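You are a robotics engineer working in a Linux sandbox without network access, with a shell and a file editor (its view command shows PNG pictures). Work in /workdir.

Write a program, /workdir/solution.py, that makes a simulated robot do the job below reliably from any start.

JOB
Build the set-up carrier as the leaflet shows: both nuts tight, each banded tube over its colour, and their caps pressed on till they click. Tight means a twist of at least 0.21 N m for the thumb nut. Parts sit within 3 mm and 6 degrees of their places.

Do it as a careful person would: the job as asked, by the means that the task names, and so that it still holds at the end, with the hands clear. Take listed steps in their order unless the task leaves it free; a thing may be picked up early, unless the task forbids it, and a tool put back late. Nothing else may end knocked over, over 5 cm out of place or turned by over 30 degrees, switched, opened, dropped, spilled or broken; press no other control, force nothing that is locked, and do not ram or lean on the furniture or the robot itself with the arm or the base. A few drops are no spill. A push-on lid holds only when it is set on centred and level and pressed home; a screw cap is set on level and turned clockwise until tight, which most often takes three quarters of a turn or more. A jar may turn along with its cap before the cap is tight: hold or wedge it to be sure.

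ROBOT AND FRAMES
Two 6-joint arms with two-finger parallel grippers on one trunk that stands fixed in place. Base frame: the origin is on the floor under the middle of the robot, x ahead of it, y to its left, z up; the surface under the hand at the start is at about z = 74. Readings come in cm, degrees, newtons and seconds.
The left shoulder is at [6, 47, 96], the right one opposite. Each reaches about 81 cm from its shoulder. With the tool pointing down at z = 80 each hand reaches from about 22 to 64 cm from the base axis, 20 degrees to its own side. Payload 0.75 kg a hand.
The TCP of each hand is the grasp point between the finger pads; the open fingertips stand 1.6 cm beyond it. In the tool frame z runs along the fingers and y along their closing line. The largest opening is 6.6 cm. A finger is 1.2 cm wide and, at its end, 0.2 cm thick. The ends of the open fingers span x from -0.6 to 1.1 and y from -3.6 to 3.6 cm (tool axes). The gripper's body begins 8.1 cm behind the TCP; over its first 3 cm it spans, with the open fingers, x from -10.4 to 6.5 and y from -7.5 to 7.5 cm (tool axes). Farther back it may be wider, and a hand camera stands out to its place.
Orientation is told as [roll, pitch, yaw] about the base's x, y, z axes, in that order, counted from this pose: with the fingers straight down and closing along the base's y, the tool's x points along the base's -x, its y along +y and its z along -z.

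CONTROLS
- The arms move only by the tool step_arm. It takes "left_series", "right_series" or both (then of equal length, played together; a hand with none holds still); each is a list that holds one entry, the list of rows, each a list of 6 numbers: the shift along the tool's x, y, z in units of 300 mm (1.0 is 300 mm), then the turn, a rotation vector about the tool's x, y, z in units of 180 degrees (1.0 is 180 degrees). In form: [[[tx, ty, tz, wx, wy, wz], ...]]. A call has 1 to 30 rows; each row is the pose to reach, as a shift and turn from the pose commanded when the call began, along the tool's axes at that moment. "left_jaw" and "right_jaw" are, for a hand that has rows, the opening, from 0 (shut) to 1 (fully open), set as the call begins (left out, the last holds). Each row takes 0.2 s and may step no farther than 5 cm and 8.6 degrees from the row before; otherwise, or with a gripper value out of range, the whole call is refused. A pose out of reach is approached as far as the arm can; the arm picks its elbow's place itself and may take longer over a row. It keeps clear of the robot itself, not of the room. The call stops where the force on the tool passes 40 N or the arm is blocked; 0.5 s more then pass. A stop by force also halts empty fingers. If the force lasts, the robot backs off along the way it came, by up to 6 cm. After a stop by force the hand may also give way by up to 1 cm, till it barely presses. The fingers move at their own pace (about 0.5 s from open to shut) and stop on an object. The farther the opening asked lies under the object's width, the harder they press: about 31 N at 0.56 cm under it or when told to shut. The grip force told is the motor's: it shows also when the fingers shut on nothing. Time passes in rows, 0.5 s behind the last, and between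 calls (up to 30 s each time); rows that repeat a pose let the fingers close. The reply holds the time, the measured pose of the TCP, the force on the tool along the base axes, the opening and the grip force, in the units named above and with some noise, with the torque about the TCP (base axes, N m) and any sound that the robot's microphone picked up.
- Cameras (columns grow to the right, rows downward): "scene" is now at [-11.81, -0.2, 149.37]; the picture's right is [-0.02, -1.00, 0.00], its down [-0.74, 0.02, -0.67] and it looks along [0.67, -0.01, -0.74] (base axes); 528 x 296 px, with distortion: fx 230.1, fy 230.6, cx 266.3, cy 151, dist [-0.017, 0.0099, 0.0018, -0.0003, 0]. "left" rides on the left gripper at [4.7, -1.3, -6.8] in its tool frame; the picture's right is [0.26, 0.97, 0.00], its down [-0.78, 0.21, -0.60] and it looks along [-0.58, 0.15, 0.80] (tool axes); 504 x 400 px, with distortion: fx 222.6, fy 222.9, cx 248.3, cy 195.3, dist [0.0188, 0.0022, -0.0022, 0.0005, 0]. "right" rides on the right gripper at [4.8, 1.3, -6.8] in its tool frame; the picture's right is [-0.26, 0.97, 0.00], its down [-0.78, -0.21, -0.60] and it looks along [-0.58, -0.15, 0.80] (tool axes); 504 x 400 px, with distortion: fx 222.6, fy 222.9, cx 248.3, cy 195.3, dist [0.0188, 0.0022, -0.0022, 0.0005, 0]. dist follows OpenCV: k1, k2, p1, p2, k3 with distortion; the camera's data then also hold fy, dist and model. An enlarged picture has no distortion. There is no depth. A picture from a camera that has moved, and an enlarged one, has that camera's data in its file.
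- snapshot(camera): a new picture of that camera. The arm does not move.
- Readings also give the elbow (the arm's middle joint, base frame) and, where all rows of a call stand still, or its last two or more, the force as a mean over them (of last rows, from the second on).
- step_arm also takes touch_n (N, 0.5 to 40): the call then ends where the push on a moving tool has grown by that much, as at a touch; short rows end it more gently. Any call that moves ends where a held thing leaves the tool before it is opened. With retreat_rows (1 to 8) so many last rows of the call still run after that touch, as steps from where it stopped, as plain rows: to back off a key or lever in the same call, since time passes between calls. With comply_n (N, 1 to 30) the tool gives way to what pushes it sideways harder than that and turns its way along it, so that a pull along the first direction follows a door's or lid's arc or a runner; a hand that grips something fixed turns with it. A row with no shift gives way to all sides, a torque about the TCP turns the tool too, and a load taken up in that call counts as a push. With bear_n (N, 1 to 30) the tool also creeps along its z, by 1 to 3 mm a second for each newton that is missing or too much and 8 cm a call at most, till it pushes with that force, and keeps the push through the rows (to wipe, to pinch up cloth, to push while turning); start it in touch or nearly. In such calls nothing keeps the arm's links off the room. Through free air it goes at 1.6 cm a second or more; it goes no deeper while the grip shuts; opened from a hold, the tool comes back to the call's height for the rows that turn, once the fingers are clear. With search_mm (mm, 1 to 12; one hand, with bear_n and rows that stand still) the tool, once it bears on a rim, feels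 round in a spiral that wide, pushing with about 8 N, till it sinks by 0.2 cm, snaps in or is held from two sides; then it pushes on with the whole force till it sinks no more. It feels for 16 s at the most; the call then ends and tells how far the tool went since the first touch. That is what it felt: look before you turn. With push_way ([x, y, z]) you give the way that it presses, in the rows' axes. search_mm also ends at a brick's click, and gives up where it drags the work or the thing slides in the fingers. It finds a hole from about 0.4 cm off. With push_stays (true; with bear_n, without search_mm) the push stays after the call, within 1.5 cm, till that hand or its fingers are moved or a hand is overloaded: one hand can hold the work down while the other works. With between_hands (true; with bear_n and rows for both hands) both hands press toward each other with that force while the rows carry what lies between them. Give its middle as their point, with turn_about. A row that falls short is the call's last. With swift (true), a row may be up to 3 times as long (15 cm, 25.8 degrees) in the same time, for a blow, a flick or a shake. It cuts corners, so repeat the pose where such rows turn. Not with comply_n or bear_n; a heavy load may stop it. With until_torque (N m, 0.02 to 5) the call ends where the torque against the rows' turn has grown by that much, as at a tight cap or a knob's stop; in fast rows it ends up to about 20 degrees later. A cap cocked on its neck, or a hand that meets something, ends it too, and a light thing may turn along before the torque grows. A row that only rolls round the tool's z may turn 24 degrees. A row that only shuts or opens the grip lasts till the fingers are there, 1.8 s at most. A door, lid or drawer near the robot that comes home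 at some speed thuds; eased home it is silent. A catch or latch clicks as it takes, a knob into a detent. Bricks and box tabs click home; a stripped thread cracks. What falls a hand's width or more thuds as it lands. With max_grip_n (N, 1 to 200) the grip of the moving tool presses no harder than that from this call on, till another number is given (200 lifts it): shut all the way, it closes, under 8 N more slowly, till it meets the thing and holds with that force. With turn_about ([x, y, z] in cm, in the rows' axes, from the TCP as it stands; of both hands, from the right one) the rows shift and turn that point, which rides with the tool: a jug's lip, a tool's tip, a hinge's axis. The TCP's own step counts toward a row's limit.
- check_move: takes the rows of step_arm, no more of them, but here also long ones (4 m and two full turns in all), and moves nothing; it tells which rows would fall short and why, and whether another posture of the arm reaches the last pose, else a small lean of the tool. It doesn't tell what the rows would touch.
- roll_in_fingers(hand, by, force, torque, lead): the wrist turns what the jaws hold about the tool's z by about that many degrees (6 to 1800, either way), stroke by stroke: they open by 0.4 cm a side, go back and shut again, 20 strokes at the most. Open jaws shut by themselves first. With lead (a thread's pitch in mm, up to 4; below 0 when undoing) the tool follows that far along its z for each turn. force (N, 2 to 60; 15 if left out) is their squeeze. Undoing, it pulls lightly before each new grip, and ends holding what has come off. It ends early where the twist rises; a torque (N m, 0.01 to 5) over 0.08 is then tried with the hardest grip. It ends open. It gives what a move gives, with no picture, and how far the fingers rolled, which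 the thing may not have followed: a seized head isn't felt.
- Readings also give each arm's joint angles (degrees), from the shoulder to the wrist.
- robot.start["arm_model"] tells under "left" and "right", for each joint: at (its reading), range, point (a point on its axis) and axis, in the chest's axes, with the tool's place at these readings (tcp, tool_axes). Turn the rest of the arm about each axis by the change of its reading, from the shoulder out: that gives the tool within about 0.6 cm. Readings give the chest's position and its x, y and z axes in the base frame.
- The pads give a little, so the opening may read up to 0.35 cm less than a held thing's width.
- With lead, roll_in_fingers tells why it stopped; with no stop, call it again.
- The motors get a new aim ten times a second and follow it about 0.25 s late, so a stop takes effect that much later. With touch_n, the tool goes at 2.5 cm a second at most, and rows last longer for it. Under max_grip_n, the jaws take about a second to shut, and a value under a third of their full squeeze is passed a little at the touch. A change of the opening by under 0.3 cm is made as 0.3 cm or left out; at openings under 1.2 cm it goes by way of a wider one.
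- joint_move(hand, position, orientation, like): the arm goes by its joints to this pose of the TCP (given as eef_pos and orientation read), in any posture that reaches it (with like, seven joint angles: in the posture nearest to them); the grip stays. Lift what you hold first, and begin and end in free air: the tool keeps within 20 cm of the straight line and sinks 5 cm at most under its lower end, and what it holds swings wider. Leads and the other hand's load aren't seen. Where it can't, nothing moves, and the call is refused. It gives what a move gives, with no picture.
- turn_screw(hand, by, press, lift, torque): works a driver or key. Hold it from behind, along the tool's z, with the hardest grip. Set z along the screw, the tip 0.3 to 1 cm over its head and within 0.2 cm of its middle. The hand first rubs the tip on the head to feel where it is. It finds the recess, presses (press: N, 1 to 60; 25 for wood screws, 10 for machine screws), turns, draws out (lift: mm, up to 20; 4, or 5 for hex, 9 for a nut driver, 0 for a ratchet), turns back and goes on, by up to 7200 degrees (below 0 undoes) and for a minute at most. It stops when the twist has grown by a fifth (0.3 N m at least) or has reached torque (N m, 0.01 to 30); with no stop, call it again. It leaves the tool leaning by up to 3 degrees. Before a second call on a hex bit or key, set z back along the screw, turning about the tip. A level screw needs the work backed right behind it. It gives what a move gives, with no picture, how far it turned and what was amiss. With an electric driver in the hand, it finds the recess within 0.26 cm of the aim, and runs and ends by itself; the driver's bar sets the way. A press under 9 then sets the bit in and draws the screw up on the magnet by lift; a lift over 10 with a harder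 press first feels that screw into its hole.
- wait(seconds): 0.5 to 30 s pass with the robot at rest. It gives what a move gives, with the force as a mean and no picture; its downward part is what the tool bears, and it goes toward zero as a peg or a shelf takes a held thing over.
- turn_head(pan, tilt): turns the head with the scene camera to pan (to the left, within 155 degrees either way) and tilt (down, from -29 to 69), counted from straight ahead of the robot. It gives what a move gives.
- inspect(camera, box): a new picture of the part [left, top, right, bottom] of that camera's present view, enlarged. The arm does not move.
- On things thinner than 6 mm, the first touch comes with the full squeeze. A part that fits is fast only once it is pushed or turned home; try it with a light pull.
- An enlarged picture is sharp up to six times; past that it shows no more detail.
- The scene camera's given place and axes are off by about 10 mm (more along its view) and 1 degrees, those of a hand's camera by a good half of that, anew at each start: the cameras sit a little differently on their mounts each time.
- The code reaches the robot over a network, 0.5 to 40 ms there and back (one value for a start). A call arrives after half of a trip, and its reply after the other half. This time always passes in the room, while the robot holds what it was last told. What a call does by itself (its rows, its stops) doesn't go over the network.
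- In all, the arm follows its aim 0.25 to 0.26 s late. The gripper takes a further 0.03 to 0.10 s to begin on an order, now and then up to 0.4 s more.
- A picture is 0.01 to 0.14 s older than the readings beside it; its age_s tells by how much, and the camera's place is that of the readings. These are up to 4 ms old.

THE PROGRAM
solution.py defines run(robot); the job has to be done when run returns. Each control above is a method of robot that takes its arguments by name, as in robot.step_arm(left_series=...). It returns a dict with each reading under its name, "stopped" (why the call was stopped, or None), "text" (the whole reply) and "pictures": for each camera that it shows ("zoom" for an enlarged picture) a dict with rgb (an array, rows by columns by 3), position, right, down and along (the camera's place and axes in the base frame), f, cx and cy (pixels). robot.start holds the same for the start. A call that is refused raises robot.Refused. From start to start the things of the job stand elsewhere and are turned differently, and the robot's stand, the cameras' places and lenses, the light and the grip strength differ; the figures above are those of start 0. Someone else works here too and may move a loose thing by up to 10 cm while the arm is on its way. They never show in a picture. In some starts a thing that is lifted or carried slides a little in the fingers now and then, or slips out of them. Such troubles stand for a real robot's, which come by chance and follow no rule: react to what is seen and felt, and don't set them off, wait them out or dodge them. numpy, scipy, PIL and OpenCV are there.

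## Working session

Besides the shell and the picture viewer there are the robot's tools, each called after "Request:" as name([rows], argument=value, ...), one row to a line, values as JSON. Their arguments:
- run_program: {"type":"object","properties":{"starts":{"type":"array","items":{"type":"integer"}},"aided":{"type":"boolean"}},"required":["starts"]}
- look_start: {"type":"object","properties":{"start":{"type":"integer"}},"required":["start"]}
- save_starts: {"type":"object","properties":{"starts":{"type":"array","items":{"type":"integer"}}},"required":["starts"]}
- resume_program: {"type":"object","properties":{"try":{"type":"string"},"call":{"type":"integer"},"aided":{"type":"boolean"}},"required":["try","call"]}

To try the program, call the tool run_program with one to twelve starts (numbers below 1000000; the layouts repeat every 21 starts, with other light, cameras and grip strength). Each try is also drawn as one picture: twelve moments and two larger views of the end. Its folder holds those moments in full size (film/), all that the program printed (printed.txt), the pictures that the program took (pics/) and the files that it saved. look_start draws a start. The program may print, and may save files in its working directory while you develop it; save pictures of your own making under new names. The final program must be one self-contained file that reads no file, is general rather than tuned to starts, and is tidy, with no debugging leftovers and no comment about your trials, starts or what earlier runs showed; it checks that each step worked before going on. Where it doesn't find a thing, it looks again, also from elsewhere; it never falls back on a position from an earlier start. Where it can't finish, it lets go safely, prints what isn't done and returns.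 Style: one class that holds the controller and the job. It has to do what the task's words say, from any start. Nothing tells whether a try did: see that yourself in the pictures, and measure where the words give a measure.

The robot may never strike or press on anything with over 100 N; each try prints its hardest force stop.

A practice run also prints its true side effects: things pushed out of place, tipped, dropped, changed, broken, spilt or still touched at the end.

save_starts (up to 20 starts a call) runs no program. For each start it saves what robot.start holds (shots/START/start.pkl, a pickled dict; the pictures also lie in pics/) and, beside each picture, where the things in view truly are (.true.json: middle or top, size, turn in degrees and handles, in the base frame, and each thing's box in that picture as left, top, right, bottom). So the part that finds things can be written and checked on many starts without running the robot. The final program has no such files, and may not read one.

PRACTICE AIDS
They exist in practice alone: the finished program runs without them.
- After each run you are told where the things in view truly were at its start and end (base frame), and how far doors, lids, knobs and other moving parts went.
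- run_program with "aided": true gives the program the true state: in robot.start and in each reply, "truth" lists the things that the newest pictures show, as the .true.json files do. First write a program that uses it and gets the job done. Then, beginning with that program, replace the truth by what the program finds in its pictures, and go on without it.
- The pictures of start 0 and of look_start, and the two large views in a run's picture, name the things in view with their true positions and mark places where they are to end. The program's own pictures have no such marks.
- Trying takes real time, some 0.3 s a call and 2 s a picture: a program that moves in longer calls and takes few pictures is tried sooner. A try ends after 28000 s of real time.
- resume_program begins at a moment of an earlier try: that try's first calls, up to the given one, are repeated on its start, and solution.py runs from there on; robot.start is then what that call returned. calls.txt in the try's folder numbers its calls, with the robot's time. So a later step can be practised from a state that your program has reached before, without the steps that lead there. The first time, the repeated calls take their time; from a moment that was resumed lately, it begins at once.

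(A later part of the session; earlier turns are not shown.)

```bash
        uv = project(view, np.dstack([x, y, np.full_like(x, BOARD_HEIGHT + BED)]))[0]
        above = cv2.remap(view.layers, uv.astype(np.float32), None, cv2.INTER_LINEAR, borderMode=cv2.BORDER_REPLICATE)
        slopes = [np.minimum(np.linalg.norm(np.gradient(above, axis=i), axis=2), 12) for i in (0, 1)]
        eye = view.pose[:3, 3] - (52, 0, BOARD_HEIGHT)
        rows = self.landmarks(Bag(pose=frame(eye, view.pose[:3, :3]), fingers=[]), eye)
        guesses = []
        for yaw in np.arange(-30, 31, 2) * DEG:
            seen = moved(frame(axes=turn(Z * yaw)), rows)
            flat = eye + (seen[:, :3] - eye) * ((BED - eye[2]) / (seen[:, 2] - eye[2]))[:, None]
            low, score = flat[:, :2].min(0) - 1, 0
            cells = np.rint(2 * (flat[:, :2] - low)).astype(int)
            for i in (0, 1):
                stencil = np.zeros(cells.max(0) + 3, np.float32)
                np.add.at(stencil, tuple(cells.T), np.abs(seen[:, 4 - i]))
                stencil = cv2.GaussianBlur(stencil, (0, 0), 1) - cv2.GaussianBlur(stencil, (0, 0), 4)
                score = score + cv2.matchTemplate(slopes[i], stencil, cv2.TM_CCORR)
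            i, j = np.unravel_index(score.argmax(), score.shape)
            guesses.append((score.max(), frame((x[i, j] - low[0], y[i, j] - low[1], BOARD_HEIGHT), turn(Z * yaw))))
        return [pose for _, pose in sorted(guesses, key=lambda g: -g[0])[:2]]

    def find_board(self):
        for arm in self.arms:
            start = chain(arm, arm.q)[0]
            over = shifted(start, Z * max(0, 101 - start[2, 3]))
            self.follow(arm, [angles(arm, over), angles(arm, frame((28, 50 * arm.sign, 100), DOWN))], jaw=6.6)
            arm.parked = True
        corners = np.array([(x, y, 0) for x in (-26, 16) for y in (-40, 40)])
        for pan, dip in ((0, 52), (0, 45), (20, 52), (-20, 52)):
            self.call("turn_head", pan=pan, tilt=dip)
            self.call("wait", seconds=0.5)
            for guess in self.board_guesses(self.head_view()):
                self.head_fix = inverse(guess)
                view = self.head_view(corners)
                swing = np.eye(6)
                swing[:3, 3:] = np.cross(view.pose[:3, 3], np.eye(3))
                cov = swing @ np.diag(np.repeat([0.8, 1.2 * DEG], 3) ** 2) @ swing.T
                fit = self.fit_camera([(view, lambda eye: self.landmarks(view, eye))], view.pose, cov, 40)
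                if fit.share > 0.5:
                    self.head_fix = fit.pose @ inverse(view.given)
                    board, eye = inverse(self.head_fix), view.given[:3, 3]
                    place = eye + (board[:3, 3] - eye) * (eye[2] - BOARD_HEIGHT) / (eye[2] - board[2, 3])
                    reach = np.sqrt(length(board[:3, 3] - eye) ** 2 - (eye[2] - BOARD_HEIGHT) ** 2)
                    place[:2] = (place[:2] + eye[:2] + unit(place[:2] - eye[:2]) * reach) / 2
                    self.board = frame(place, turn(Z * np.arctan2(-board[0, 1], board[1, 1])))
                    return
        raise RuntimeError("the kit board is not to be seen")

E
cat > c_parts.py <<'E'
    # ---- Finding and measuring parts

    def cover(self, view, kind, centres, solids, image):
        """For each centre: the share of an upright part's visible body that has its colour, and how much is visible."""
        radius, top = sorted(SHAPES[kind].drums, key=lambda d: d[1] - d[2])[0][0], height(kind)
        body = np.vstack([ring(0, 0, z * top, r * radius)[::k, :3]
                          for z in (-0.4, 0, 0.4) for r, k in ((0.9, 3), (0.5, 5))])
        points = centres[:, None] + body
        uv, seen = project(view, points)
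        colour = pixels(image, uv) * seen
        likely = colour.mean(1) > 0.15
        seen[likely] &= ~pierced(solids, points[likely].reshape(-1, 3), view.pose[:3, 3],
                                 inset=-0.15).reshape(-1, len(body))
        return likely * (colour * seen).sum(1) / (seen.sum(1) + 0.12 * (~seen).sum(1))

    @staticmethod
    def silhouette(view, kind, pose, grow=0.0):
        mask = np.zeros(view.size[::-1], np.uint8)
        for r, z0, z1 in SHAPES[kind].drums:
            points = apply(pose, np.vstack([ring(0, 0, z, r + grow)[:, :3] for z in (z0 - grow, z1 + grow)]))
            uv, inside = project(view, points)
            if inside.any():
                cv2.fillConvexPoly(mask, cv2.convexHull(np.rint(np.clip(uv, -3000, 3000)).astype(np.int32)), 1)
        return mask > 0

    def spot(self, view, kind, area, but=None):
        """The most likely centre of a part of this kind in an area, apart from the known parts, and its score."""
        image = tint(view, kind).copy()
        others = [p for p in self.parts if p is not but]
        for part in others:
            if part.kind in ("cup", "nut", "cap") and (part.kind == "cap") == (kind == "cap"):
                image[self.silhouette(view, part.kind, part.pose, 0.3)] *= 0.35 if kind == "cup" else 0
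        x, y = np.mgrid[area[0]:area[1]:0.4, area[2]:area[3]:0.4].reshape(2, -1)
        floor = np.where((np.abs(x) < 3.6) & (np.abs(y) < 17.5), BED, ground(x, y))
        over = apply(inverse(self.plate.pose), np.c_[x, y, floor])
        if self.plate.place != "held":
            floor[(np.abs(over[:, :2]) < (2.8, 17)).all(1)] = self.plate.pose[2, 3] + 0.6
        centres = np.c_[x, y, floor + height(kind) / 2]
        solids = self.fixed_solids()[1:] + view.fingers + [
            s for p in others if p.kind in ("tube", "plate") for s in part_solids(p.kind, p.pose)]
        score = self.cover(view, kind, centres, solids, image)
        best = (score > score.max() - 0.02) & (np.linalg.norm(centres - centres[score.argmax()], axis=1) < 2)
        return centres[best].mean(0), float(score.max())

    def fit_part(self, part, views, start, guess, prior, spans=(10, 7, 5, 3, 2.5, 2.5), coarse=2):
        """Lays a part's edges on the pictures; the first, coarse rounds go by its outline and colour."""
        kind, centre = part.kind, frame(apply(inverse(part.pose), middle(part)))
        pose, guess = start @ centre, guess @ centre
        others = []
        for view in views:
            sight = view.pose[:3, 3] + np.outer(np.linspace(0, 1, 40), pose[:3, 3] - view.pose[:3, 3])
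            near = 18 if kind == "plate" else 3 + height(kind) / 2
            others.append([s for s in self.solids(part)[1:] if distance([s], sight).min() < near] + view.fingers)
        for i, span in enumerate(spans):
            own, matches = part_solids(kind, pose @ inverse(centre)), []
            for view, solids in zip(views, others):
                eye, layers = view.pose[:3, 3], None
                rows = part_edges(kind, pose @ inverse(centre), eye)
                bore = kind == "cup" and np.abs(rows[:, :3] @ pose[:3, 2] - pose[:3, 3] @ pose[:3, 2] - 2.55) < 0.01
                lifted = rows[:, :3] + np.outer(np.logical_and(bore, np.arange(len(rows)) < 36), 0.2 * pose[:3, 2])
                rows = rows[~pierced(own + solids, lifted, eye, inset=0.02)]
                if i < coarse and kind in ("cup", "nut", "cap"):
                    aside = 0.12 * unit(np.cross(rows[:, 3:6], rows[:, :3] - eye))
                    rows = rows[pierced(own, rows[:, :3] + aside, eye, True) != pierced(own, rows[:, :3] - aside, eye, True)]
                    layers = 60 * cv2.GaussianBlur(tint(view, kind), (0, 0), 1)
                matches.append(match_edges(view, rows, span, pose[:3, 3], layers))
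            fit = solve_edges(np.vstack(matches), prior, gap(guess, pose))
            pose = nudged(pose, fit.twist)
        fit.pose = pose @ inverse(centre)
        fit.spread = np.sqrt(np.diag(np.linalg.inv(fit.info + prior)))
        return fit

    def overlap(self, part, views, pose):
        """How well a pose explains the part's colour round it, from 0 to 1."""
        both = either = 0.0
        for view in views:
            inner = self.silhouette(view, part.kind, pose)
            v, u = np.nonzero(self.silhouette(view, part.kind, pose, 0.7)[::2, ::2])
            uv = 2 * np.c_[u, v]
            rays = unit(np.c_[(uv - view.centre) / view.focal, np.ones(len(uv))])
            points = apply(view.pose, rays * length(pose[:3, 3] - view.pose[:3, 3]))
            others = [s for p in self.parts if p is not part and p.kind != "plate" for s in part_solids(p.kind, p.pose)]
            uv = uv[~pierced(others + view.fingers, points, view.pose[:3, 3], True, -0.1)]
            colour, shape = pixels(tint(view, part.kind), uv), pixels(inner, uv)
            both, either = both + (colour * shape).sum(), either + np.maximum(colour, shape).sum()
        return both / (either + 5)

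    def fit_loose(self, part, views, centre):
        """The pose of a loose part near a centre: standing flat if that fits, else lying any way."""
        kind, half = part.kind, height(part.kind) / 2

        def attempt(place, axis, prior):
            pose = frame(place - half * axis, upright(axis))
            fit = self.fit_part(part, views, pose, pose, prior, (14, 10, 7, 5, 3, 2.5, 2.5), 3)
            fit.score = (fit.share + self.overlap(part, views, fit.pose)) / 2
            return fit

        eye, flats = views[-1].pose[:3, 3], []
        for floor in {round(centre[2] - half, 1)} | {float(ground(*(centre[:2] + d))) for d in (-1.5, 1.5)}:
            if floor > 1 or floor in (0, TABLE):
                place = eye + (centre - eye) * (floor + half - eye[2]) / (centre[2] - eye[2])
                fit = attempt(place, Z, firmness(np.eye(3), (2, 2, 0.03), 0.3))
                if floor > 1 or ground(*fit.pose[:2, 3]) == floor:
                    flats.append(fit)
        flat = max(flats, key=lambda f: f.score, default=Bag(score=0.0))
        flat.flat = True
        inland = all(ground(*(centre[:2] + d)) == 0 for d in (-1.5, 1.5))
        if flat.score > (0.72 if inland else 0.9):
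            return flat
        outward = [-X, X, Y, -Y][int(np.argmin(np.abs(centre[[0, 0, 1, 1]] - np.array(BOARD)[[0, 1, 3, 2]])))]
        axes = [turn(Z * swing * DEG) @ (Z * np.cos(lean * DEG) + outward * np.sin(lean * DEG))
                for lean, swings in ((15, (0,)), (35, (0, 90, 180, 270)), (60, (-40, 0, 40)),
                                     (90, range(0, 360, 45)), (180, (0,))) for swing in swings]
        fits = [attempt(centre, axis, firmness(np.eye(3), (2, 2, 0.6), 30)) for axis in axes]
        best = max(fits, key=lambda f: f.score - 0.0003 * tilt(f.pose))
        best.flat = False
        return flat if flat.score > best.score - (0.1 if tilt(best.pose) < 7 else 0.03) else best

    def survey(self, kinds):
        """Finds the loose parts of these kinds afresh with the head camera."""
        for arm in self.arms:
            self.park(arm)
        self.parts = [p for p in self.parts if p.place != "loose" or p.kind not in kinds]
        views = [(self.head_look(-26, 15, y0, y1), (-26, 15.5, y0, y1)) for y0, y1 in ((-2, 39), (-39.5, 2))]
        for kind in kinds:
            while sum(p.kind == kind for p in self.parts) < (2 if kind == "nut" else 4):
                (centre, score), view = max(((self.spot(view, kind, area), view) for view, area in views),
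                                            key=lambda found: found[0][1])
                if score < (0.6 if kind == "cup" else 0.4):
                    break
                part = Bag(kind=kind, pose=frame(centre - Z * height(kind) / 2), place="loose", flat=True)
                fit = self.fit_loose(part, [view], centre)
                if fit.score > 0.5:
                    part.pose, part.flat = fit.pose, fit.flat
                self.parts.append(part)

E
cat > z_dev.py <<'E'

import pickle, time, traceback
np.set_printoptions(suppress=True, linewidth=220, precision=2)
_f = open('out.txt', 'w')
def P(*a): print(*[round(float(x), 2) if isinstance(x, (float, np.floating)) else x for x in a], file=_f, flush=True)
def dots(im, view, rows, col, sc):
    uv, ok = project(view, rows[:, :3])
    for u in uv[ok]: cv2.circle(im, tuple(np.round(((u + .5) * sc - .5) * 8).astype(int)), 6, col, -1, cv2.LINE_AA, 3)
def desc(pose): return f"{pose[:3,3].round(2)} ax{(pose[:2,2]/DEG).round(1)} t{tilt(pose):.0f}"
class Dev(CarrierBuilder):
    n = 0; log = []; t0 = time.time()
    def call(s, control, **k):
        r = super().call(control, **k); s.n += 1
        s.log.append((control, k, r))
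        if r.get('truth'): s.truth = r['truth']
        if 'left_eef_pos' in r:
            ex = [l for l in r['text'].split('\n') if not l.startswith(('left_', 'right_', 'chest', 'head pan', 't:', 'left joints allow', 'right joints allow'))]
            if ex or r['stopped']: P('   #', s.n, control, r['stopped'], '|', ' | '.join(ex))
        return r
    def dump(s, view, tag, extra=(), marks=True):
        sc = 1.5; im = cv2.resize(np.clip(view.rgb, 0, 255).astype(np.uint8), None, fx=sc, fy=sc, interpolation=cv2.INTER_CUBIC); eye = view.pose[:3, 3]
        if marks: dots(im, view, s.landmarks(view, eye)[::2], (255, 0, 255), sc)
        for kind, pose in extra:
            rows = part_edges(kind, pose, eye); dots(im, view, rows[~pierced(part_solids(kind, pose) + view.fingers, rows[:, :3], eye)], (0, 255, 255), sc)
        cv2.imwrite(f'o{getattr(view,"n",s.n):04d}_{tag}.jpg', im[..., ::-1])
    def snap(s, arm):
        v = super().snap(arm); v.n = s.n; return v
    def look(s, arm, view=None, tries=1):
        st = arm.state.copy(); v = super().look(arm, view, tries); g = gap(v.tool, s.tool(arm, v.q, st))
        P('  look', v.n, arm.name[0], f'{v.fit.share:.2f}/{v.fit.sought:.0f}', v.tool[:3, 3].round(1), 'd', g[:3], g[3:] / DEG); s.dump(v, 'look'); return v
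    def head_look(s, *a, **k):
        v = super().head_look(*a, **k); v.n = s.n; P('  head', s.n, v.fit.share); s.dump(v, 'head'); return v
    def fit_loose(s, part, views, centre):
        f = super().fit_loose(part, views, centre); P('  loose', part.kind, centre, desc(f.pose), 'flat' if f.flat else 'TILTED', f.score, f.share, s.true(part.kind, f.pose))
        for v in views: s.dump(v, f'{part.kind}{len(s.parts)}', [(part.kind, f.pose)], False)
        return f
    def true(s, kind, pose):
        T = getattr(s, 'truth', None)
        if not T: return ''
        if not hasattr(s, 'org'):
            c = [t for t in s.robot.start.get('truth', []) + T if t['name'] == 'carrier kit board']
            if not c: return ''
            s.org = np.array([c[0]['centre'][0] + 5, c[0]['centre'][1], 74.9])
        m = middle(Bag(kind=kind, pose=pose)); c = [t for t in T if t['name'].endswith(kind)]
        if not c: return ''
        t = min(c, key=lambda t: length(t['centre'] - s.org - m)); return f"ERR {m - (t['centre'] - s.org)} true t{t['tilt']}"
    def settle(s, arm, pose, point=(0, 0, 1), **k):
        n = s.n; m0 = apply(s.tool(arm), point) - apply(pose, point); r = super().settle(arm, pose, point, **k)
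        P('  settle', s.n, r, s.n - n, m0, '->', apply(s.tool(arm), point) - apply(pose, point), gap(s.tool(arm), pose)[3:] / DEG); return r
    def show(s, arm, tag=''):
        P(tag, s.n, 't', s.reading['t'], s.tool(arm)[:3, 3], 'F', arm.force, s.reading[arm.name + '_wrist_torque'], 'o', arm.opening, s.reading[arm.name + '_grasp_force'], desc(arm.held.pose) if arm.held else '')
def run(robot):
    d = Dev(robot)
    try: main(d)
    except Exception: P(traceback.format_exc()); print(traceback.format_exc()[-400:])
    finally:
        P('real', time.time() - d.t0, 'cpu', time.process_time(), 'calls', d.n)
        pickle.dump([('start', {}, robot.start)] + d.log, open('log.pkl', 'wb'))
E
cat > x1.py <<'E'
def main(d):
    d.find_board(); P(d.board)
    d.survey(['cup','nut','cap'])
    for a in d.arms:
        d.calibrate(a); P(a.state[:6]/DEG,a.state[6:9],a.state[9:12]/DEG,a.state[12:],np.sqrt(np.diag(a.cov))[[6,7,8,12,13,14]])
        for k in range(6):
            p=np.array([-6+d.random.randn(),(8+d.random.randn())*a.sign,12+d.random.randn()]); T=d.within_reach(a,p,d.heading(a,p),25)
            d.glide(a,T); d.settle(a,T); T=shifted(T,-Z); d.glide(a,T,0.3); d.settle(a,T)
        d.look(a)
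E
cat > ../mk.sh <<'E'
cd /workdir/src; if [ -n "$1" ]; then cat [a-h]_*.py z_dev.py $1.py > ../solution.py; else cat [a-h]_*.py > ../solution.py; fi; python3 -m py_compile ../solution.py
E
bash ../mk.sh x1; cd ../v; python3 - <<'E'
import sys,pickle; sys.path.insert(0,'..')
from solution import *
d=Dev(Bag(start=pickle.load(open('../shots/1/start.pkl','rb'))))
for a in d.arms:
    for k in range(2):
        q=a.q+np.random.randn(6)*.25; print((angles(a,chain(a,q)[0])-q)/DEG)
for s in (2,6,13,14):
    log=pickle.load(open(f'../runs/006_start{s}/log.pkl','rb')); t=time.time(); print([ (g[:2,3],g[1,0]) for g in d.board_guesses(make_view(log[4][2]['pictures']['scene']))],time.time()-t)
E
```

```text
[ 0. -0.  0. -0. -0.  0.]
[ 0. -0.  0.  0. -0.  0.]
[-0. -0.  0. -0. -0. -0.]
[-0. -0.  0. -0. -0. -0.]
[(array([51.96, -6.41]), np.float64(0.0)), (array([52.13, -6.21]), np.float64(0.03489949670250097))] 0.1191093921661377
[(array([58.13,  9.29]), np.float64(0.03489949670250097)), (array([57.96,  9.09]), np.float64(0.0))] 0.11162114143371582
[(array([53.63,  4.95]), np.float64(-0.03489949670250097)), (array([53.46,  5.09]), np.float64(0.0))] 0.10864758491516113
[(array([50.13, -5.21]), np.float64(0.03489949670250097)), (array([49.96, -5.41]), np.float64(0.0))] 0.10847783088684082
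```

```bash
cd /workdir && ls && wc -l src/* && cat mk.sh && cat src/a_head.py
```

```text
__pycache__
dev
lay.py
mk.sh
mont.py
pics
runs
shots
solution.py
src
start0
v
  386 src/a_head.py
  410 src/b_core.py
  136 src/c_parts.py
    9 src/x1.py
   58 src/z_dev.py
  999 total
cd /workdir/src; if [ -n "$1" ]; then cat [a-h]_*.py z_dev.py $1.py > ../solution.py; else cat [a-h]_*.py > ../solution.py; fi; python3 -m py_compile ../solution.py
"""Builds the set-up carrier: cups, keeper plate, thumb nuts, tubes, caps.

Lengths are in cm and poses are 4 x 4 matrices. The working frame lies on the kit
board under the middle of the carrier: x away from the robot, y to the left, z up.
Every picture is matched to the kit's edges, which keeps each arm's calibration up
to date, and every part is measured where it lies, in the fingers and in its place.
"""
from types import SimpleNamespace as Bag

import cv2
import numpy as np
from scipy.spatial import ConvexHull
from scipy.spatial.transform import Rotation

DEG = np.pi / 180
X, Y, Z = np.eye(3)
DOWN = np.diag([-1.0, 1.0, -1.0])
JOINTS = [0, 1, 3, 4, 5, 6]
UPPER_ARM, FOREARM, HAND, ELBOW_KINK = 30.59, 30.0, 20.0, 11.31 * DEG
FRICTION = np.array([0.28, 0.62, 0.30, 0.14, 0.17, 0.28]) * DEG
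SAG = np.array([0.0, 0.9, 0.4, 0.0, 0.15, 0.0]) * DEG

BOARD_HEIGHT, TABLE, BED, COLLAR, STUD_TOP = 74.9, -0.9, 1.8, 2.65, 5.0
BOARD = (-21.5, 11.5, -35.0, 35.0)
PINS = (9.3, 3.1, -3.1, -9.3)
STUDS = (15.5, -15.5)
HOLDERS = ((-1.5, -23.5), (-1.5, -30.5), (6.5, -23.5), (6.5, -30.5))
PLATE_REST = (-13.5, 0.0, 1.4)
PLATE_SIZE = (-2.8, 2.8, -17.0, 17.0, 0.0, 0.6)

# Round parts: a stack of drums (radius, foot, top) and further rings (radius, height).
SHAPES = {
    "cup": Bag(drums=((2.5, 0, 0.6), (2.0, 0.6, 5.3), (1.8, 5.3, 5.5)),
               rings=((1.3, 5.3), (1.5, 5.5)), rough=0.0),
    "nut": Bag(drums=((1.44, 0.3, 1.6),), rings=((0.43, 1.6),), rough=0.08),
    "cap": Bag(drums=((1.4, 0, 0.2), (1.33, 0.2, 1.28), (1.22, 1.28, 1.4)), rings=(), rough=0.0),
    "tube": Bag(drums=((1.25, 0.2, 5.75), (1.26, 5.75, 8.25), (1.25, 8.25, 8.8), (1.03, 8.8, 11.0)),
                rings=(), rough=0.0),
    "pin": Bag(drums=((0.7, 0, 0.5), (0.5, 0.5, 0.7)), rings=(), rough=0.0),
    "stud": Bag(drums=((1.2, 0, 0.85), (0.4, 0.85, 3.12)), rings=(), rough=0.0),
}

# Cross-sections of a finger in the tool frame: z, x from, x to, outwards from, outwards to.
FINGER = ((1.5, -0.13, 0.86, 0.0, 0.17), (-3.4, -1.9, 1.85, 0.48, 2.35),
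          (-5.3, -2.7, 3.0, 0.65, 2.8), (-8.1, -2.7, 2.9, 0.65, 2.8))


def unit(v):
    return v / (np.linalg.norm(v, axis=-1, keepdims=True) + 1e-12)


def length(v):
    return float(np.linalg.norm(v))


def ramp(v, low, high):
    return np.clip((v - low) / (high - low), 0, 1)


def turn(w):
    return cv2.Rodrigues(np.asarray(w, float))[0]


def frame(place=(0, 0, 0), axes=np.eye(3)):
    pose = np.eye(4)
    pose[:3, :3], pose[:3, 3] = axes, place
    return pose


def inverse(pose):
    return frame(-pose[:3, :3].T @ pose[:3, 3], pose[:3, :3].T)


def apply(pose, points):
    return np.asarray(points) @ pose[:3, :3].T + pose[:3, 3]


def shifted(pose, by):
    return frame(pose[:3, 3] + by, pose[:3, :3])


def nudged(pose, twist):
    return frame(pose[:3, 3] + twist[:3], turn(twist[3:]) @ pose[:3, :3])


def gap(to, start):
    """The shift and rotation vector that lead from one pose to another."""
    return np.r_[to[:3, 3] - start[:3, 3], Rotation.from_matrix(to[:3, :3] @ start[:3, :3].T).as_rotvec()]


def squared(axes):
    u, _, vt = np.linalg.svd(axes)
    return u @ vt


def tilt(pose):
    return float(np.arccos(np.clip(pose[2, 2], -1, 1))) / DEG


def upright(axis):
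    """The smallest rotation that takes z to the given axis."""
    hinge = np.cross(Z, axis)
    return turn((unit(hinge) if length(hinge) > 1e-6 else X) * np.arctan2(length(hinge), axis[2]))


def leaning(yaw, lean):
    """Tool axes with the fingers leaning out along the yaw, both in degrees."""
    return turn(Z * yaw * DEG) @ turn(-Y * lean * DEG) @ DOWN


def firmness(axes, place, angle):
    """Information matrix of a pose, from its spreads (cm, degrees) along the given axes."""
    both = np.kron(np.eye(2), axes)
    return both @ np.diag(np.r_[np.ones(3) * place, np.ones(3) * angle * DEG] ** -2.0) @ both.T


def ground(x, y):
    return np.where((x > BOARD[0]) & (x < BOARD[1]) & (np.abs(y) < BOARD[3]), 0.0, TABLE)


def height(kind):
    return SHAPES[kind].drums[-1][2]


def middle(part):
    return apply(part.pose, Z * (0.3 if part.kind == "plate" else height(part.kind) / 2))


# Edge samples are rows of: point (3), step to the next sample (3), weight, roughness.

def line(a, b, weight=1.0, step=0.4):
    a, b = np.array(a, float), np.array(b, float)
    n = max(2, int(length(b - a) / step))
    rows = np.zeros((n, 8))
    rows[:, :3], rows[:, 3:6], rows[:, 6] = a + np.outer((np.arange(n) + 0.5) / n, b - a), (b - a) / n, weight
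    return rows


def ring(x, y, z, radius, rough=0.0):
    n = int(16 + 16 * radius)
    a = np.arange(n) * 2 * np.pi / n
    c, s = radius * np.cos(a), radius * np.sin(a)
    rows = np.zeros((n, 8))
    rows[:, 0], rows[:, 1], rows[:, 2] = x + c, y + s, z
    rows[:, 3], rows[:, 4], rows[:, 6], rows[:, 7] = -s * 2 * np.pi / n, c * 2 * np.pi / n, 1, rough
    return rows


def oblong(x0, x1, y0, y1, z, eye=None):
    """A level outline. Seen from an eye, the rims over visible walls count less."""
    walls = [False] * 4 if eye is None else [eye[1] < y0, eye[0] > x1, eye[1] > y1, eye[0] < x0]
    corners = [(x0, y0, z), (x1, y0, z), (x1, y1, z), (x0, y1, z), (x0, y0, z)]
    return np.vstack([line(corners[i], corners[i + 1], 0.2 if walls[i] else 1.0) for i in range(4)])


def moved(pose, rows):
    return np.c_[apply(pose, rows[:, :3]), rows[:, 3:6] @ pose[:3, :3].T, rows[:, 6:]]


def part_edges(kind, pose, eye):
    eye = apply(inverse(pose), eye)
    if kind == "plate":
        rows = [oblong(-2.78, 2.78, -16.98, 16.98, 0.6, eye)]
        rows += [ring(0, y, 0.6, 2.07) for y in PINS] + [ring(0, y, 0.6, 0.47) for y in STUDS]
        return moved(pose, np.vstack(rows))
    shape = SHAPES[kind]
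    rows = [ring(0, 0, z, r) for r, z in shape.rings]
    for i, (r, z0, z1) in enumerate(shape.drums):
        if i == 0 or r > shape.drums[i - 1][0] + 0.05:
            rows.append(ring(0, 0, z0, r, shape.rough))
        rows.append(ring(0, 0, z1, r, shape.rough))
        if z1 - z0 > 0.3 and length(eye[:2]) > r:
            for side in (1, -1):
                a = np.arctan2(eye[1], eye[0]) + side * np.arccos(r / length(eye[:2]))
                foot = r * np.array([np.cos(a), np.sin(a), 0])
                rows.append(line(foot + z0 * Z, foot + z1 * Z, step=0.25))
                rows[-1][:, 7] = shape.rough
    return moved(pose, np.vstack(rows))


def finger_edges(opening):
    rows = []
    for side in (1, -1):
        near, far, back, outer, inner = (
            np.array([x, side * (opening / 2 + out), z]) for x, out, z in (
                (0.864, -0.01, 1.46), (-0.129, -0.01, 1.427), (0.864, 0.16, 1.46),
                (1.649, 1.939, -2.5), (-2.447, 0.638, -5.0)))
        rows += [line(near, far, step=0.08)[2:-2], line(back, outer, step=0.2)[1:], line(far, inner, step=0.3)[1:]]
    return np.vstack(rows)


# Solids are drums (radius, foot, top) or convex bodies (planes), each in a frame of its own.

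def block(x0, x1, y0, y1, z0, z1, pose=np.eye(4)):
    planes = np.c_[np.vstack([-np.eye(3), np.eye(3)]), [x0, y0, z0, -x1, -y1, -z1]]
    return Bag(into=inverse(pose), planes=planes, drum=None)


def part_solids(kind, pose):
    if kind == "plate":
        return [block(*PLATE_SIZE, pose)]
    into = inverse(pose)
    return [Bag(into=into, planes=np.array([[0, 0, -1, z0], [0, 0, 1, -z1]]), drum=r)
            for r, z0, z1 in SHAPES[kind].drums]


def finger_corners(opening, side):
    return np.array([[(x, side * (opening / 2 + out), z) for x in (x0, x1) for out in (u0, u1)]
                     for z, x0, x1, u0, u1 in FINGER])


def finger_solids(tool, opening):
    solids = []
    for side in (1, -1):
        corners = finger_corners(opening, side)
        for piece, margin in ((corners[:2], 0.1), (corners[1:], 0.2)):
            planes = np.unique(ConvexHull(piece.reshape(-1, 3)).equations.round(5), axis=0)
            solids.append(Bag(into=inverse(tool), planes=planes - [0, 0, 0, margin], drum=None))
    return solids


def hand_balls(opening, sign):
    """Balls (x, y, z, radius) that cover the hand in the tool frame."""
    balls = [(5.3, -1.4 * sign, -7.5, 1.6), (0, 0, -13, 3.5), (0, 0, -17, 3.5), (0, 0, -20, 3.5)]
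    balls += [(x, y, -9.4, 1.4) for x in (-1.8, 0, 1.8) for y in np.linspace(-6.4, 6.4, 8)]
    balls += [(x, y, z, 1.6) for x in (-7.5, -10.5) for y in (-1, 1) for z in (-11.3, -13.5)]
    for side in (1, -1):
        corners = finger_corners(opening, side)
        for i, n in enumerate((7, 2, 2)):
            for t in np.arange(n) / n:
                level = corners[i] * (1 - t) + corners[i + 1] * t
                balls += [(*p, 0.05) for p in np.vstack([level, (level[:2] + level[2:]) / 2])]
    return np.array(balls)


def pierced(solids, points, eye, beyond=False, inset=0.03):
    """Whether the lines from the points to the eye, or on beyond the points, cross a solid."""
    hit = np.zeros(len(points), bool)
    for solid in solids:
        p = apply(solid.into, points)
        d = apply(solid.into, eye) - p
        rate = d @ solid.planes[:, :3].T + 1e-12
        t = -(p @ solid.planes[:, :3].T + solid.planes[:, 3] + inset) / rate
        enter = np.maximum(np.where(rate < 0, t, -9).max(1), -9 if beyond else 0)
        leave = np.minimum(np.where(rate > 0, t, 9).min(1), 1)
        if solid.drum:
            a, b = (d[:, :2] ** 2).sum(1) + 1e-12, (p[:, :2] * d[:, :2]).sum(1)
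            root = np.sqrt(np.maximum(b * b - a * ((p[:, :2] ** 2).sum(1) - (solid.drum - inset) ** 2), 0))
            enter, leave = np.maximum(enter, (-b - root) / a), np.minimum(leave, (root - b) / a)
        hit |= enter < leave
    return hit


def distance(solids, points):
    least = np.full(points.shape[:-1], 99.0)
    for solid in solids:
        p = apply(solid.into, points)
        out = p @ solid.planes[:, :3].T + solid.planes[:, 3]
        if solid.drum:
            out = np.concatenate([out, np.hypot(p[..., :1], p[..., 1:2]) - solid.drum], -1)
        least = np.minimum(least, np.linalg.norm(np.maximum(out, 0), axis=-1) + np.minimum(out.max(-1), 0))
    return least


# Pictures.

def make_view(picture):
    rgb = cv2.GaussianBlur(picture["rgb"].astype(np.float32), (0, 0), 0.7)
    r, g, b = np.moveaxis(rgb, 2, 0)
    axes = squared(np.stack([picture[k] for k in ("right", "down", "along")], 1))
    return Bag(rgb=rgb, layers=np.dstack([(r + g + b) / 3, 1.5 * (r - g), 1.5 * (b - (r + g) / 2)]),
               pose=frame(picture["position"], axes), size=np.array(rgb.shape[1::-1]),
               focal=np.array([picture["f"], picture.get("fy", picture["f"])]),
               centre=np.array([picture["cx"], picture["cy"]]),
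               dist=np.array(picture.get("dist", np.zeros(5)), float), fingers=[], tints={}, balance=np.ones(3))


def project(view, points):
    """Pixels of points, and whether they are in the picture."""
    c = (points - view.pose[:3, 3]) @ view.pose[:3, :3]
    depth = np.maximum(c[..., 2], 0.5)
    x, y = c[..., 0] / depth, c[..., 1] / depth
    k1, k2, p1, p2 = view.dist[:4]
    r = np.minimum(x * x + y * y, 4)
    g = 1 + k1 * r + k2 * r * r
    uv = np.stack([x * g + 2 * p1 * x * y + p2 * (r + 2 * x * x),
                   y * g + 2 * p2 * x * y + p1 * (r + 2 * y * y)], -1) * view.focal + view.centre
    return uv, (c[..., 2] > 1.5) & (r < 4) & ((uv > 3) & (uv < view.size - 4)).all(-1)


def pixels(image, uv):
    u, v = np.moveaxis(np.rint(uv).astype(int), -1, 0)
    return image[np.clip(v, 0, image.shape[0] - 1), np.clip(u, 0, image.shape[1] - 1)]


def tint(view, kind):
    """How well each pixel has the colour of this kind of part, from 0 to 1."""
    if kind not in view.tints:
        r, g, b = np.moveaxis(view.rgb * view.balance, 2, 0)
        hue = (g - b) / np.maximum(r - b, 1)
        if kind == "cap":
            share = ramp((r - g) / (r + 20), 0.2, 0.34) * ramp(hue, 0.34, 0.22)
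        elif kind == "tube":
            share = ramp(np.maximum(r, b) / np.median(g), 0.65, 0.4)
        else:
            share = ramp((r - b) / (r + 15), 0.3, 0.48) * ramp(hue, 0.35, 0.5)
        view.tints[kind] = share.astype(np.float32)
    return view.tints[kind]


def match_edges(view, rows, span, pivot, layers=None):
    """Seeks an edge across each sample. Gives the Jacobian for a twist about the pivot,
    the offsets and their tolerance in pixels, the samples' weights and the edges' clearness."""
    uv, inside = project(view, rows[:, :3])
    rows, uv = rows[inside], uv[inside]
    if not len(rows):
        return np.zeros((0, 10))
    along = project(view, rows[:, :3] + 0.05 * rows[:, 3:6])[0] - uv
    weight = rows[:, 6] * np.minimum(np.linalg.norm(along, axis=1) * 4, 1.5)
    normal = unit(along)[:, ::-1] * [1, -1]
    pace = 0.5 if span < 7 else 1.0
    t = np.arange(-span - 1, span + 1.01, pace)
    grid = (uv[:, None] + normal[:, None] * t[:, None]).astype(np.float32)
    profile = np.atleast_3d(cv2.remap(view.layers if layers is None else layers, grid, None, cv2.INTER_CUBIC,
                                      borderMode=cv2.BORDER_REPLICATE))
    slope = np.linalg.norm(profile[:, 2:] - profile[:, :-2], axis=2) / (2 * pace)
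    before, here, after, t = slope[:, :-2], slope[:, 1:-1], slope[:, 2:], t[2:-2]
    peak = here * ((here >= before) & (here > after))
    best = np.arange(len(rows)), (np.sqrt(peak) * np.exp(-(t / span) ** 2)).argmax(1)
    offset = t[best[1]] + 0.5 * pace * np.clip(
        (before - after)[best] / np.minimum((before - 2 * here + after)[best], -1e-6), -1, 1)
    c = (rows[:, :3] - view.pose[:3, 3]) @ view.pose[:3, :3]
    scale = view.focal[0] / c[:, 2]
    pull = np.c_[normal, -(normal * c[:, :2]).sum(1) / c[:, 2]] * scale[:, None] @ view.pose[:3, :3].T
    return np.c_[pull, np.cross(rows[:, :3] - pivot, pull), offset, 0.3 * span + rows[:, 7] * scale,
                 weight, ramp(peak[best], 1.5, 5.5)]


def solve_edges(matches, prior, pull):
    """The robust twist that lays the samples on their edges, given a prior that pulls by a twist."""
    jac, (offset, tolerance, weight, clear) = matches[:, :6], matches[:, 6:].T
    twist = np.zeros(6)
    for loose in (2.5, 1.5, 1, 1):
        miss = (offset - jac @ twist) / tolerance
        w = weight * clear / (1 + (miss / loose) ** 2) ** 2 / (1.5 * tolerance) ** 2
        info = jac.T @ (jac * w[:, None])
        twist = np.linalg.solve(info + prior, jac.T @ (w * offset) + prior @ pull)
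    found = float((weight * clear * np.exp(-0.5 * miss ** 2)).sum())
    return Bag(twist=twist, info=info, found=found, sought=float(weight.sum()), share=found / (weight.sum() + 3))


# Arms.

def chain(arm, q):
    """The tool's pose and its Jacobian at these joint angles."""
    pose, axes, points = np.eye(4), np.zeros((6, 3)), np.zeros((6, 3))
    for i in range(6):
        axes[i], points[i] = pose[:3, :3] @ arm.axes[i], apply(pose, arm.points[i])
        r = turn(arm.axes[i] * (q[i] - arm.zero[i]))
        pose = pose @ frame(arm.points[i] - r @ arm.points[i], r)
    pose = pose @ arm.tool
    return pose, np.vstack([np.cross(axes, pose[:3, 3] - points).T, axes.T])


def polish(arm, pose, q):
    for _ in range(3):
        now, jac = chain(arm, q)
        jac[3:] *= HAND
        q = q + np.linalg.solve(jac.T @ jac + 0.05 * np.eye(6), jac.T @ (gap(pose, now) * np.repeat([1, HAND], 3)))
    return q


def angles(arm, pose):
    """Joint angles that bring the tool to a pose of the base frame, or as near as the arm reaches."""
    wrist = pose[:3, 3] - HAND * pose[:3, 2] - arm.points[1]
    d = np.clip(length(wrist), 10, UPPER_ARM + FOREARM - 0.06)
    pose = shifted(pose, unit(wrist) * (d - length(wrist)))
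    rise = np.arcsin(unit(wrist)[2]) + np.arccos((UPPER_ARM ** 2 + d * d - FOREARM ** 2) / (2 * UPPER_ARM * d))
    bend = np.arccos((d * d - UPPER_ARM ** 2 - FOREARM ** 2) / (2 * UPPER_ARM * FOREARM))
    heading = np.arctan2(wrist[1], wrist[0])
    forearm = turn(Z * heading) @ turn(Y * (np.pi / 2 - rise + bend))
    twist, pitch, roll = Rotation.from_matrix(forearm.T @ pose[:3, :3]).as_euler("ZYZ")
    q = np.array([heading, np.pi / 2 - rise - ELBOW_KINK, bend + ELBOW_KINK, twist, pitch, roll])
    return polish(arm, pose, q * [-arm.sign, 1, 1, -arm.sign, 1, -arm.sign])
```

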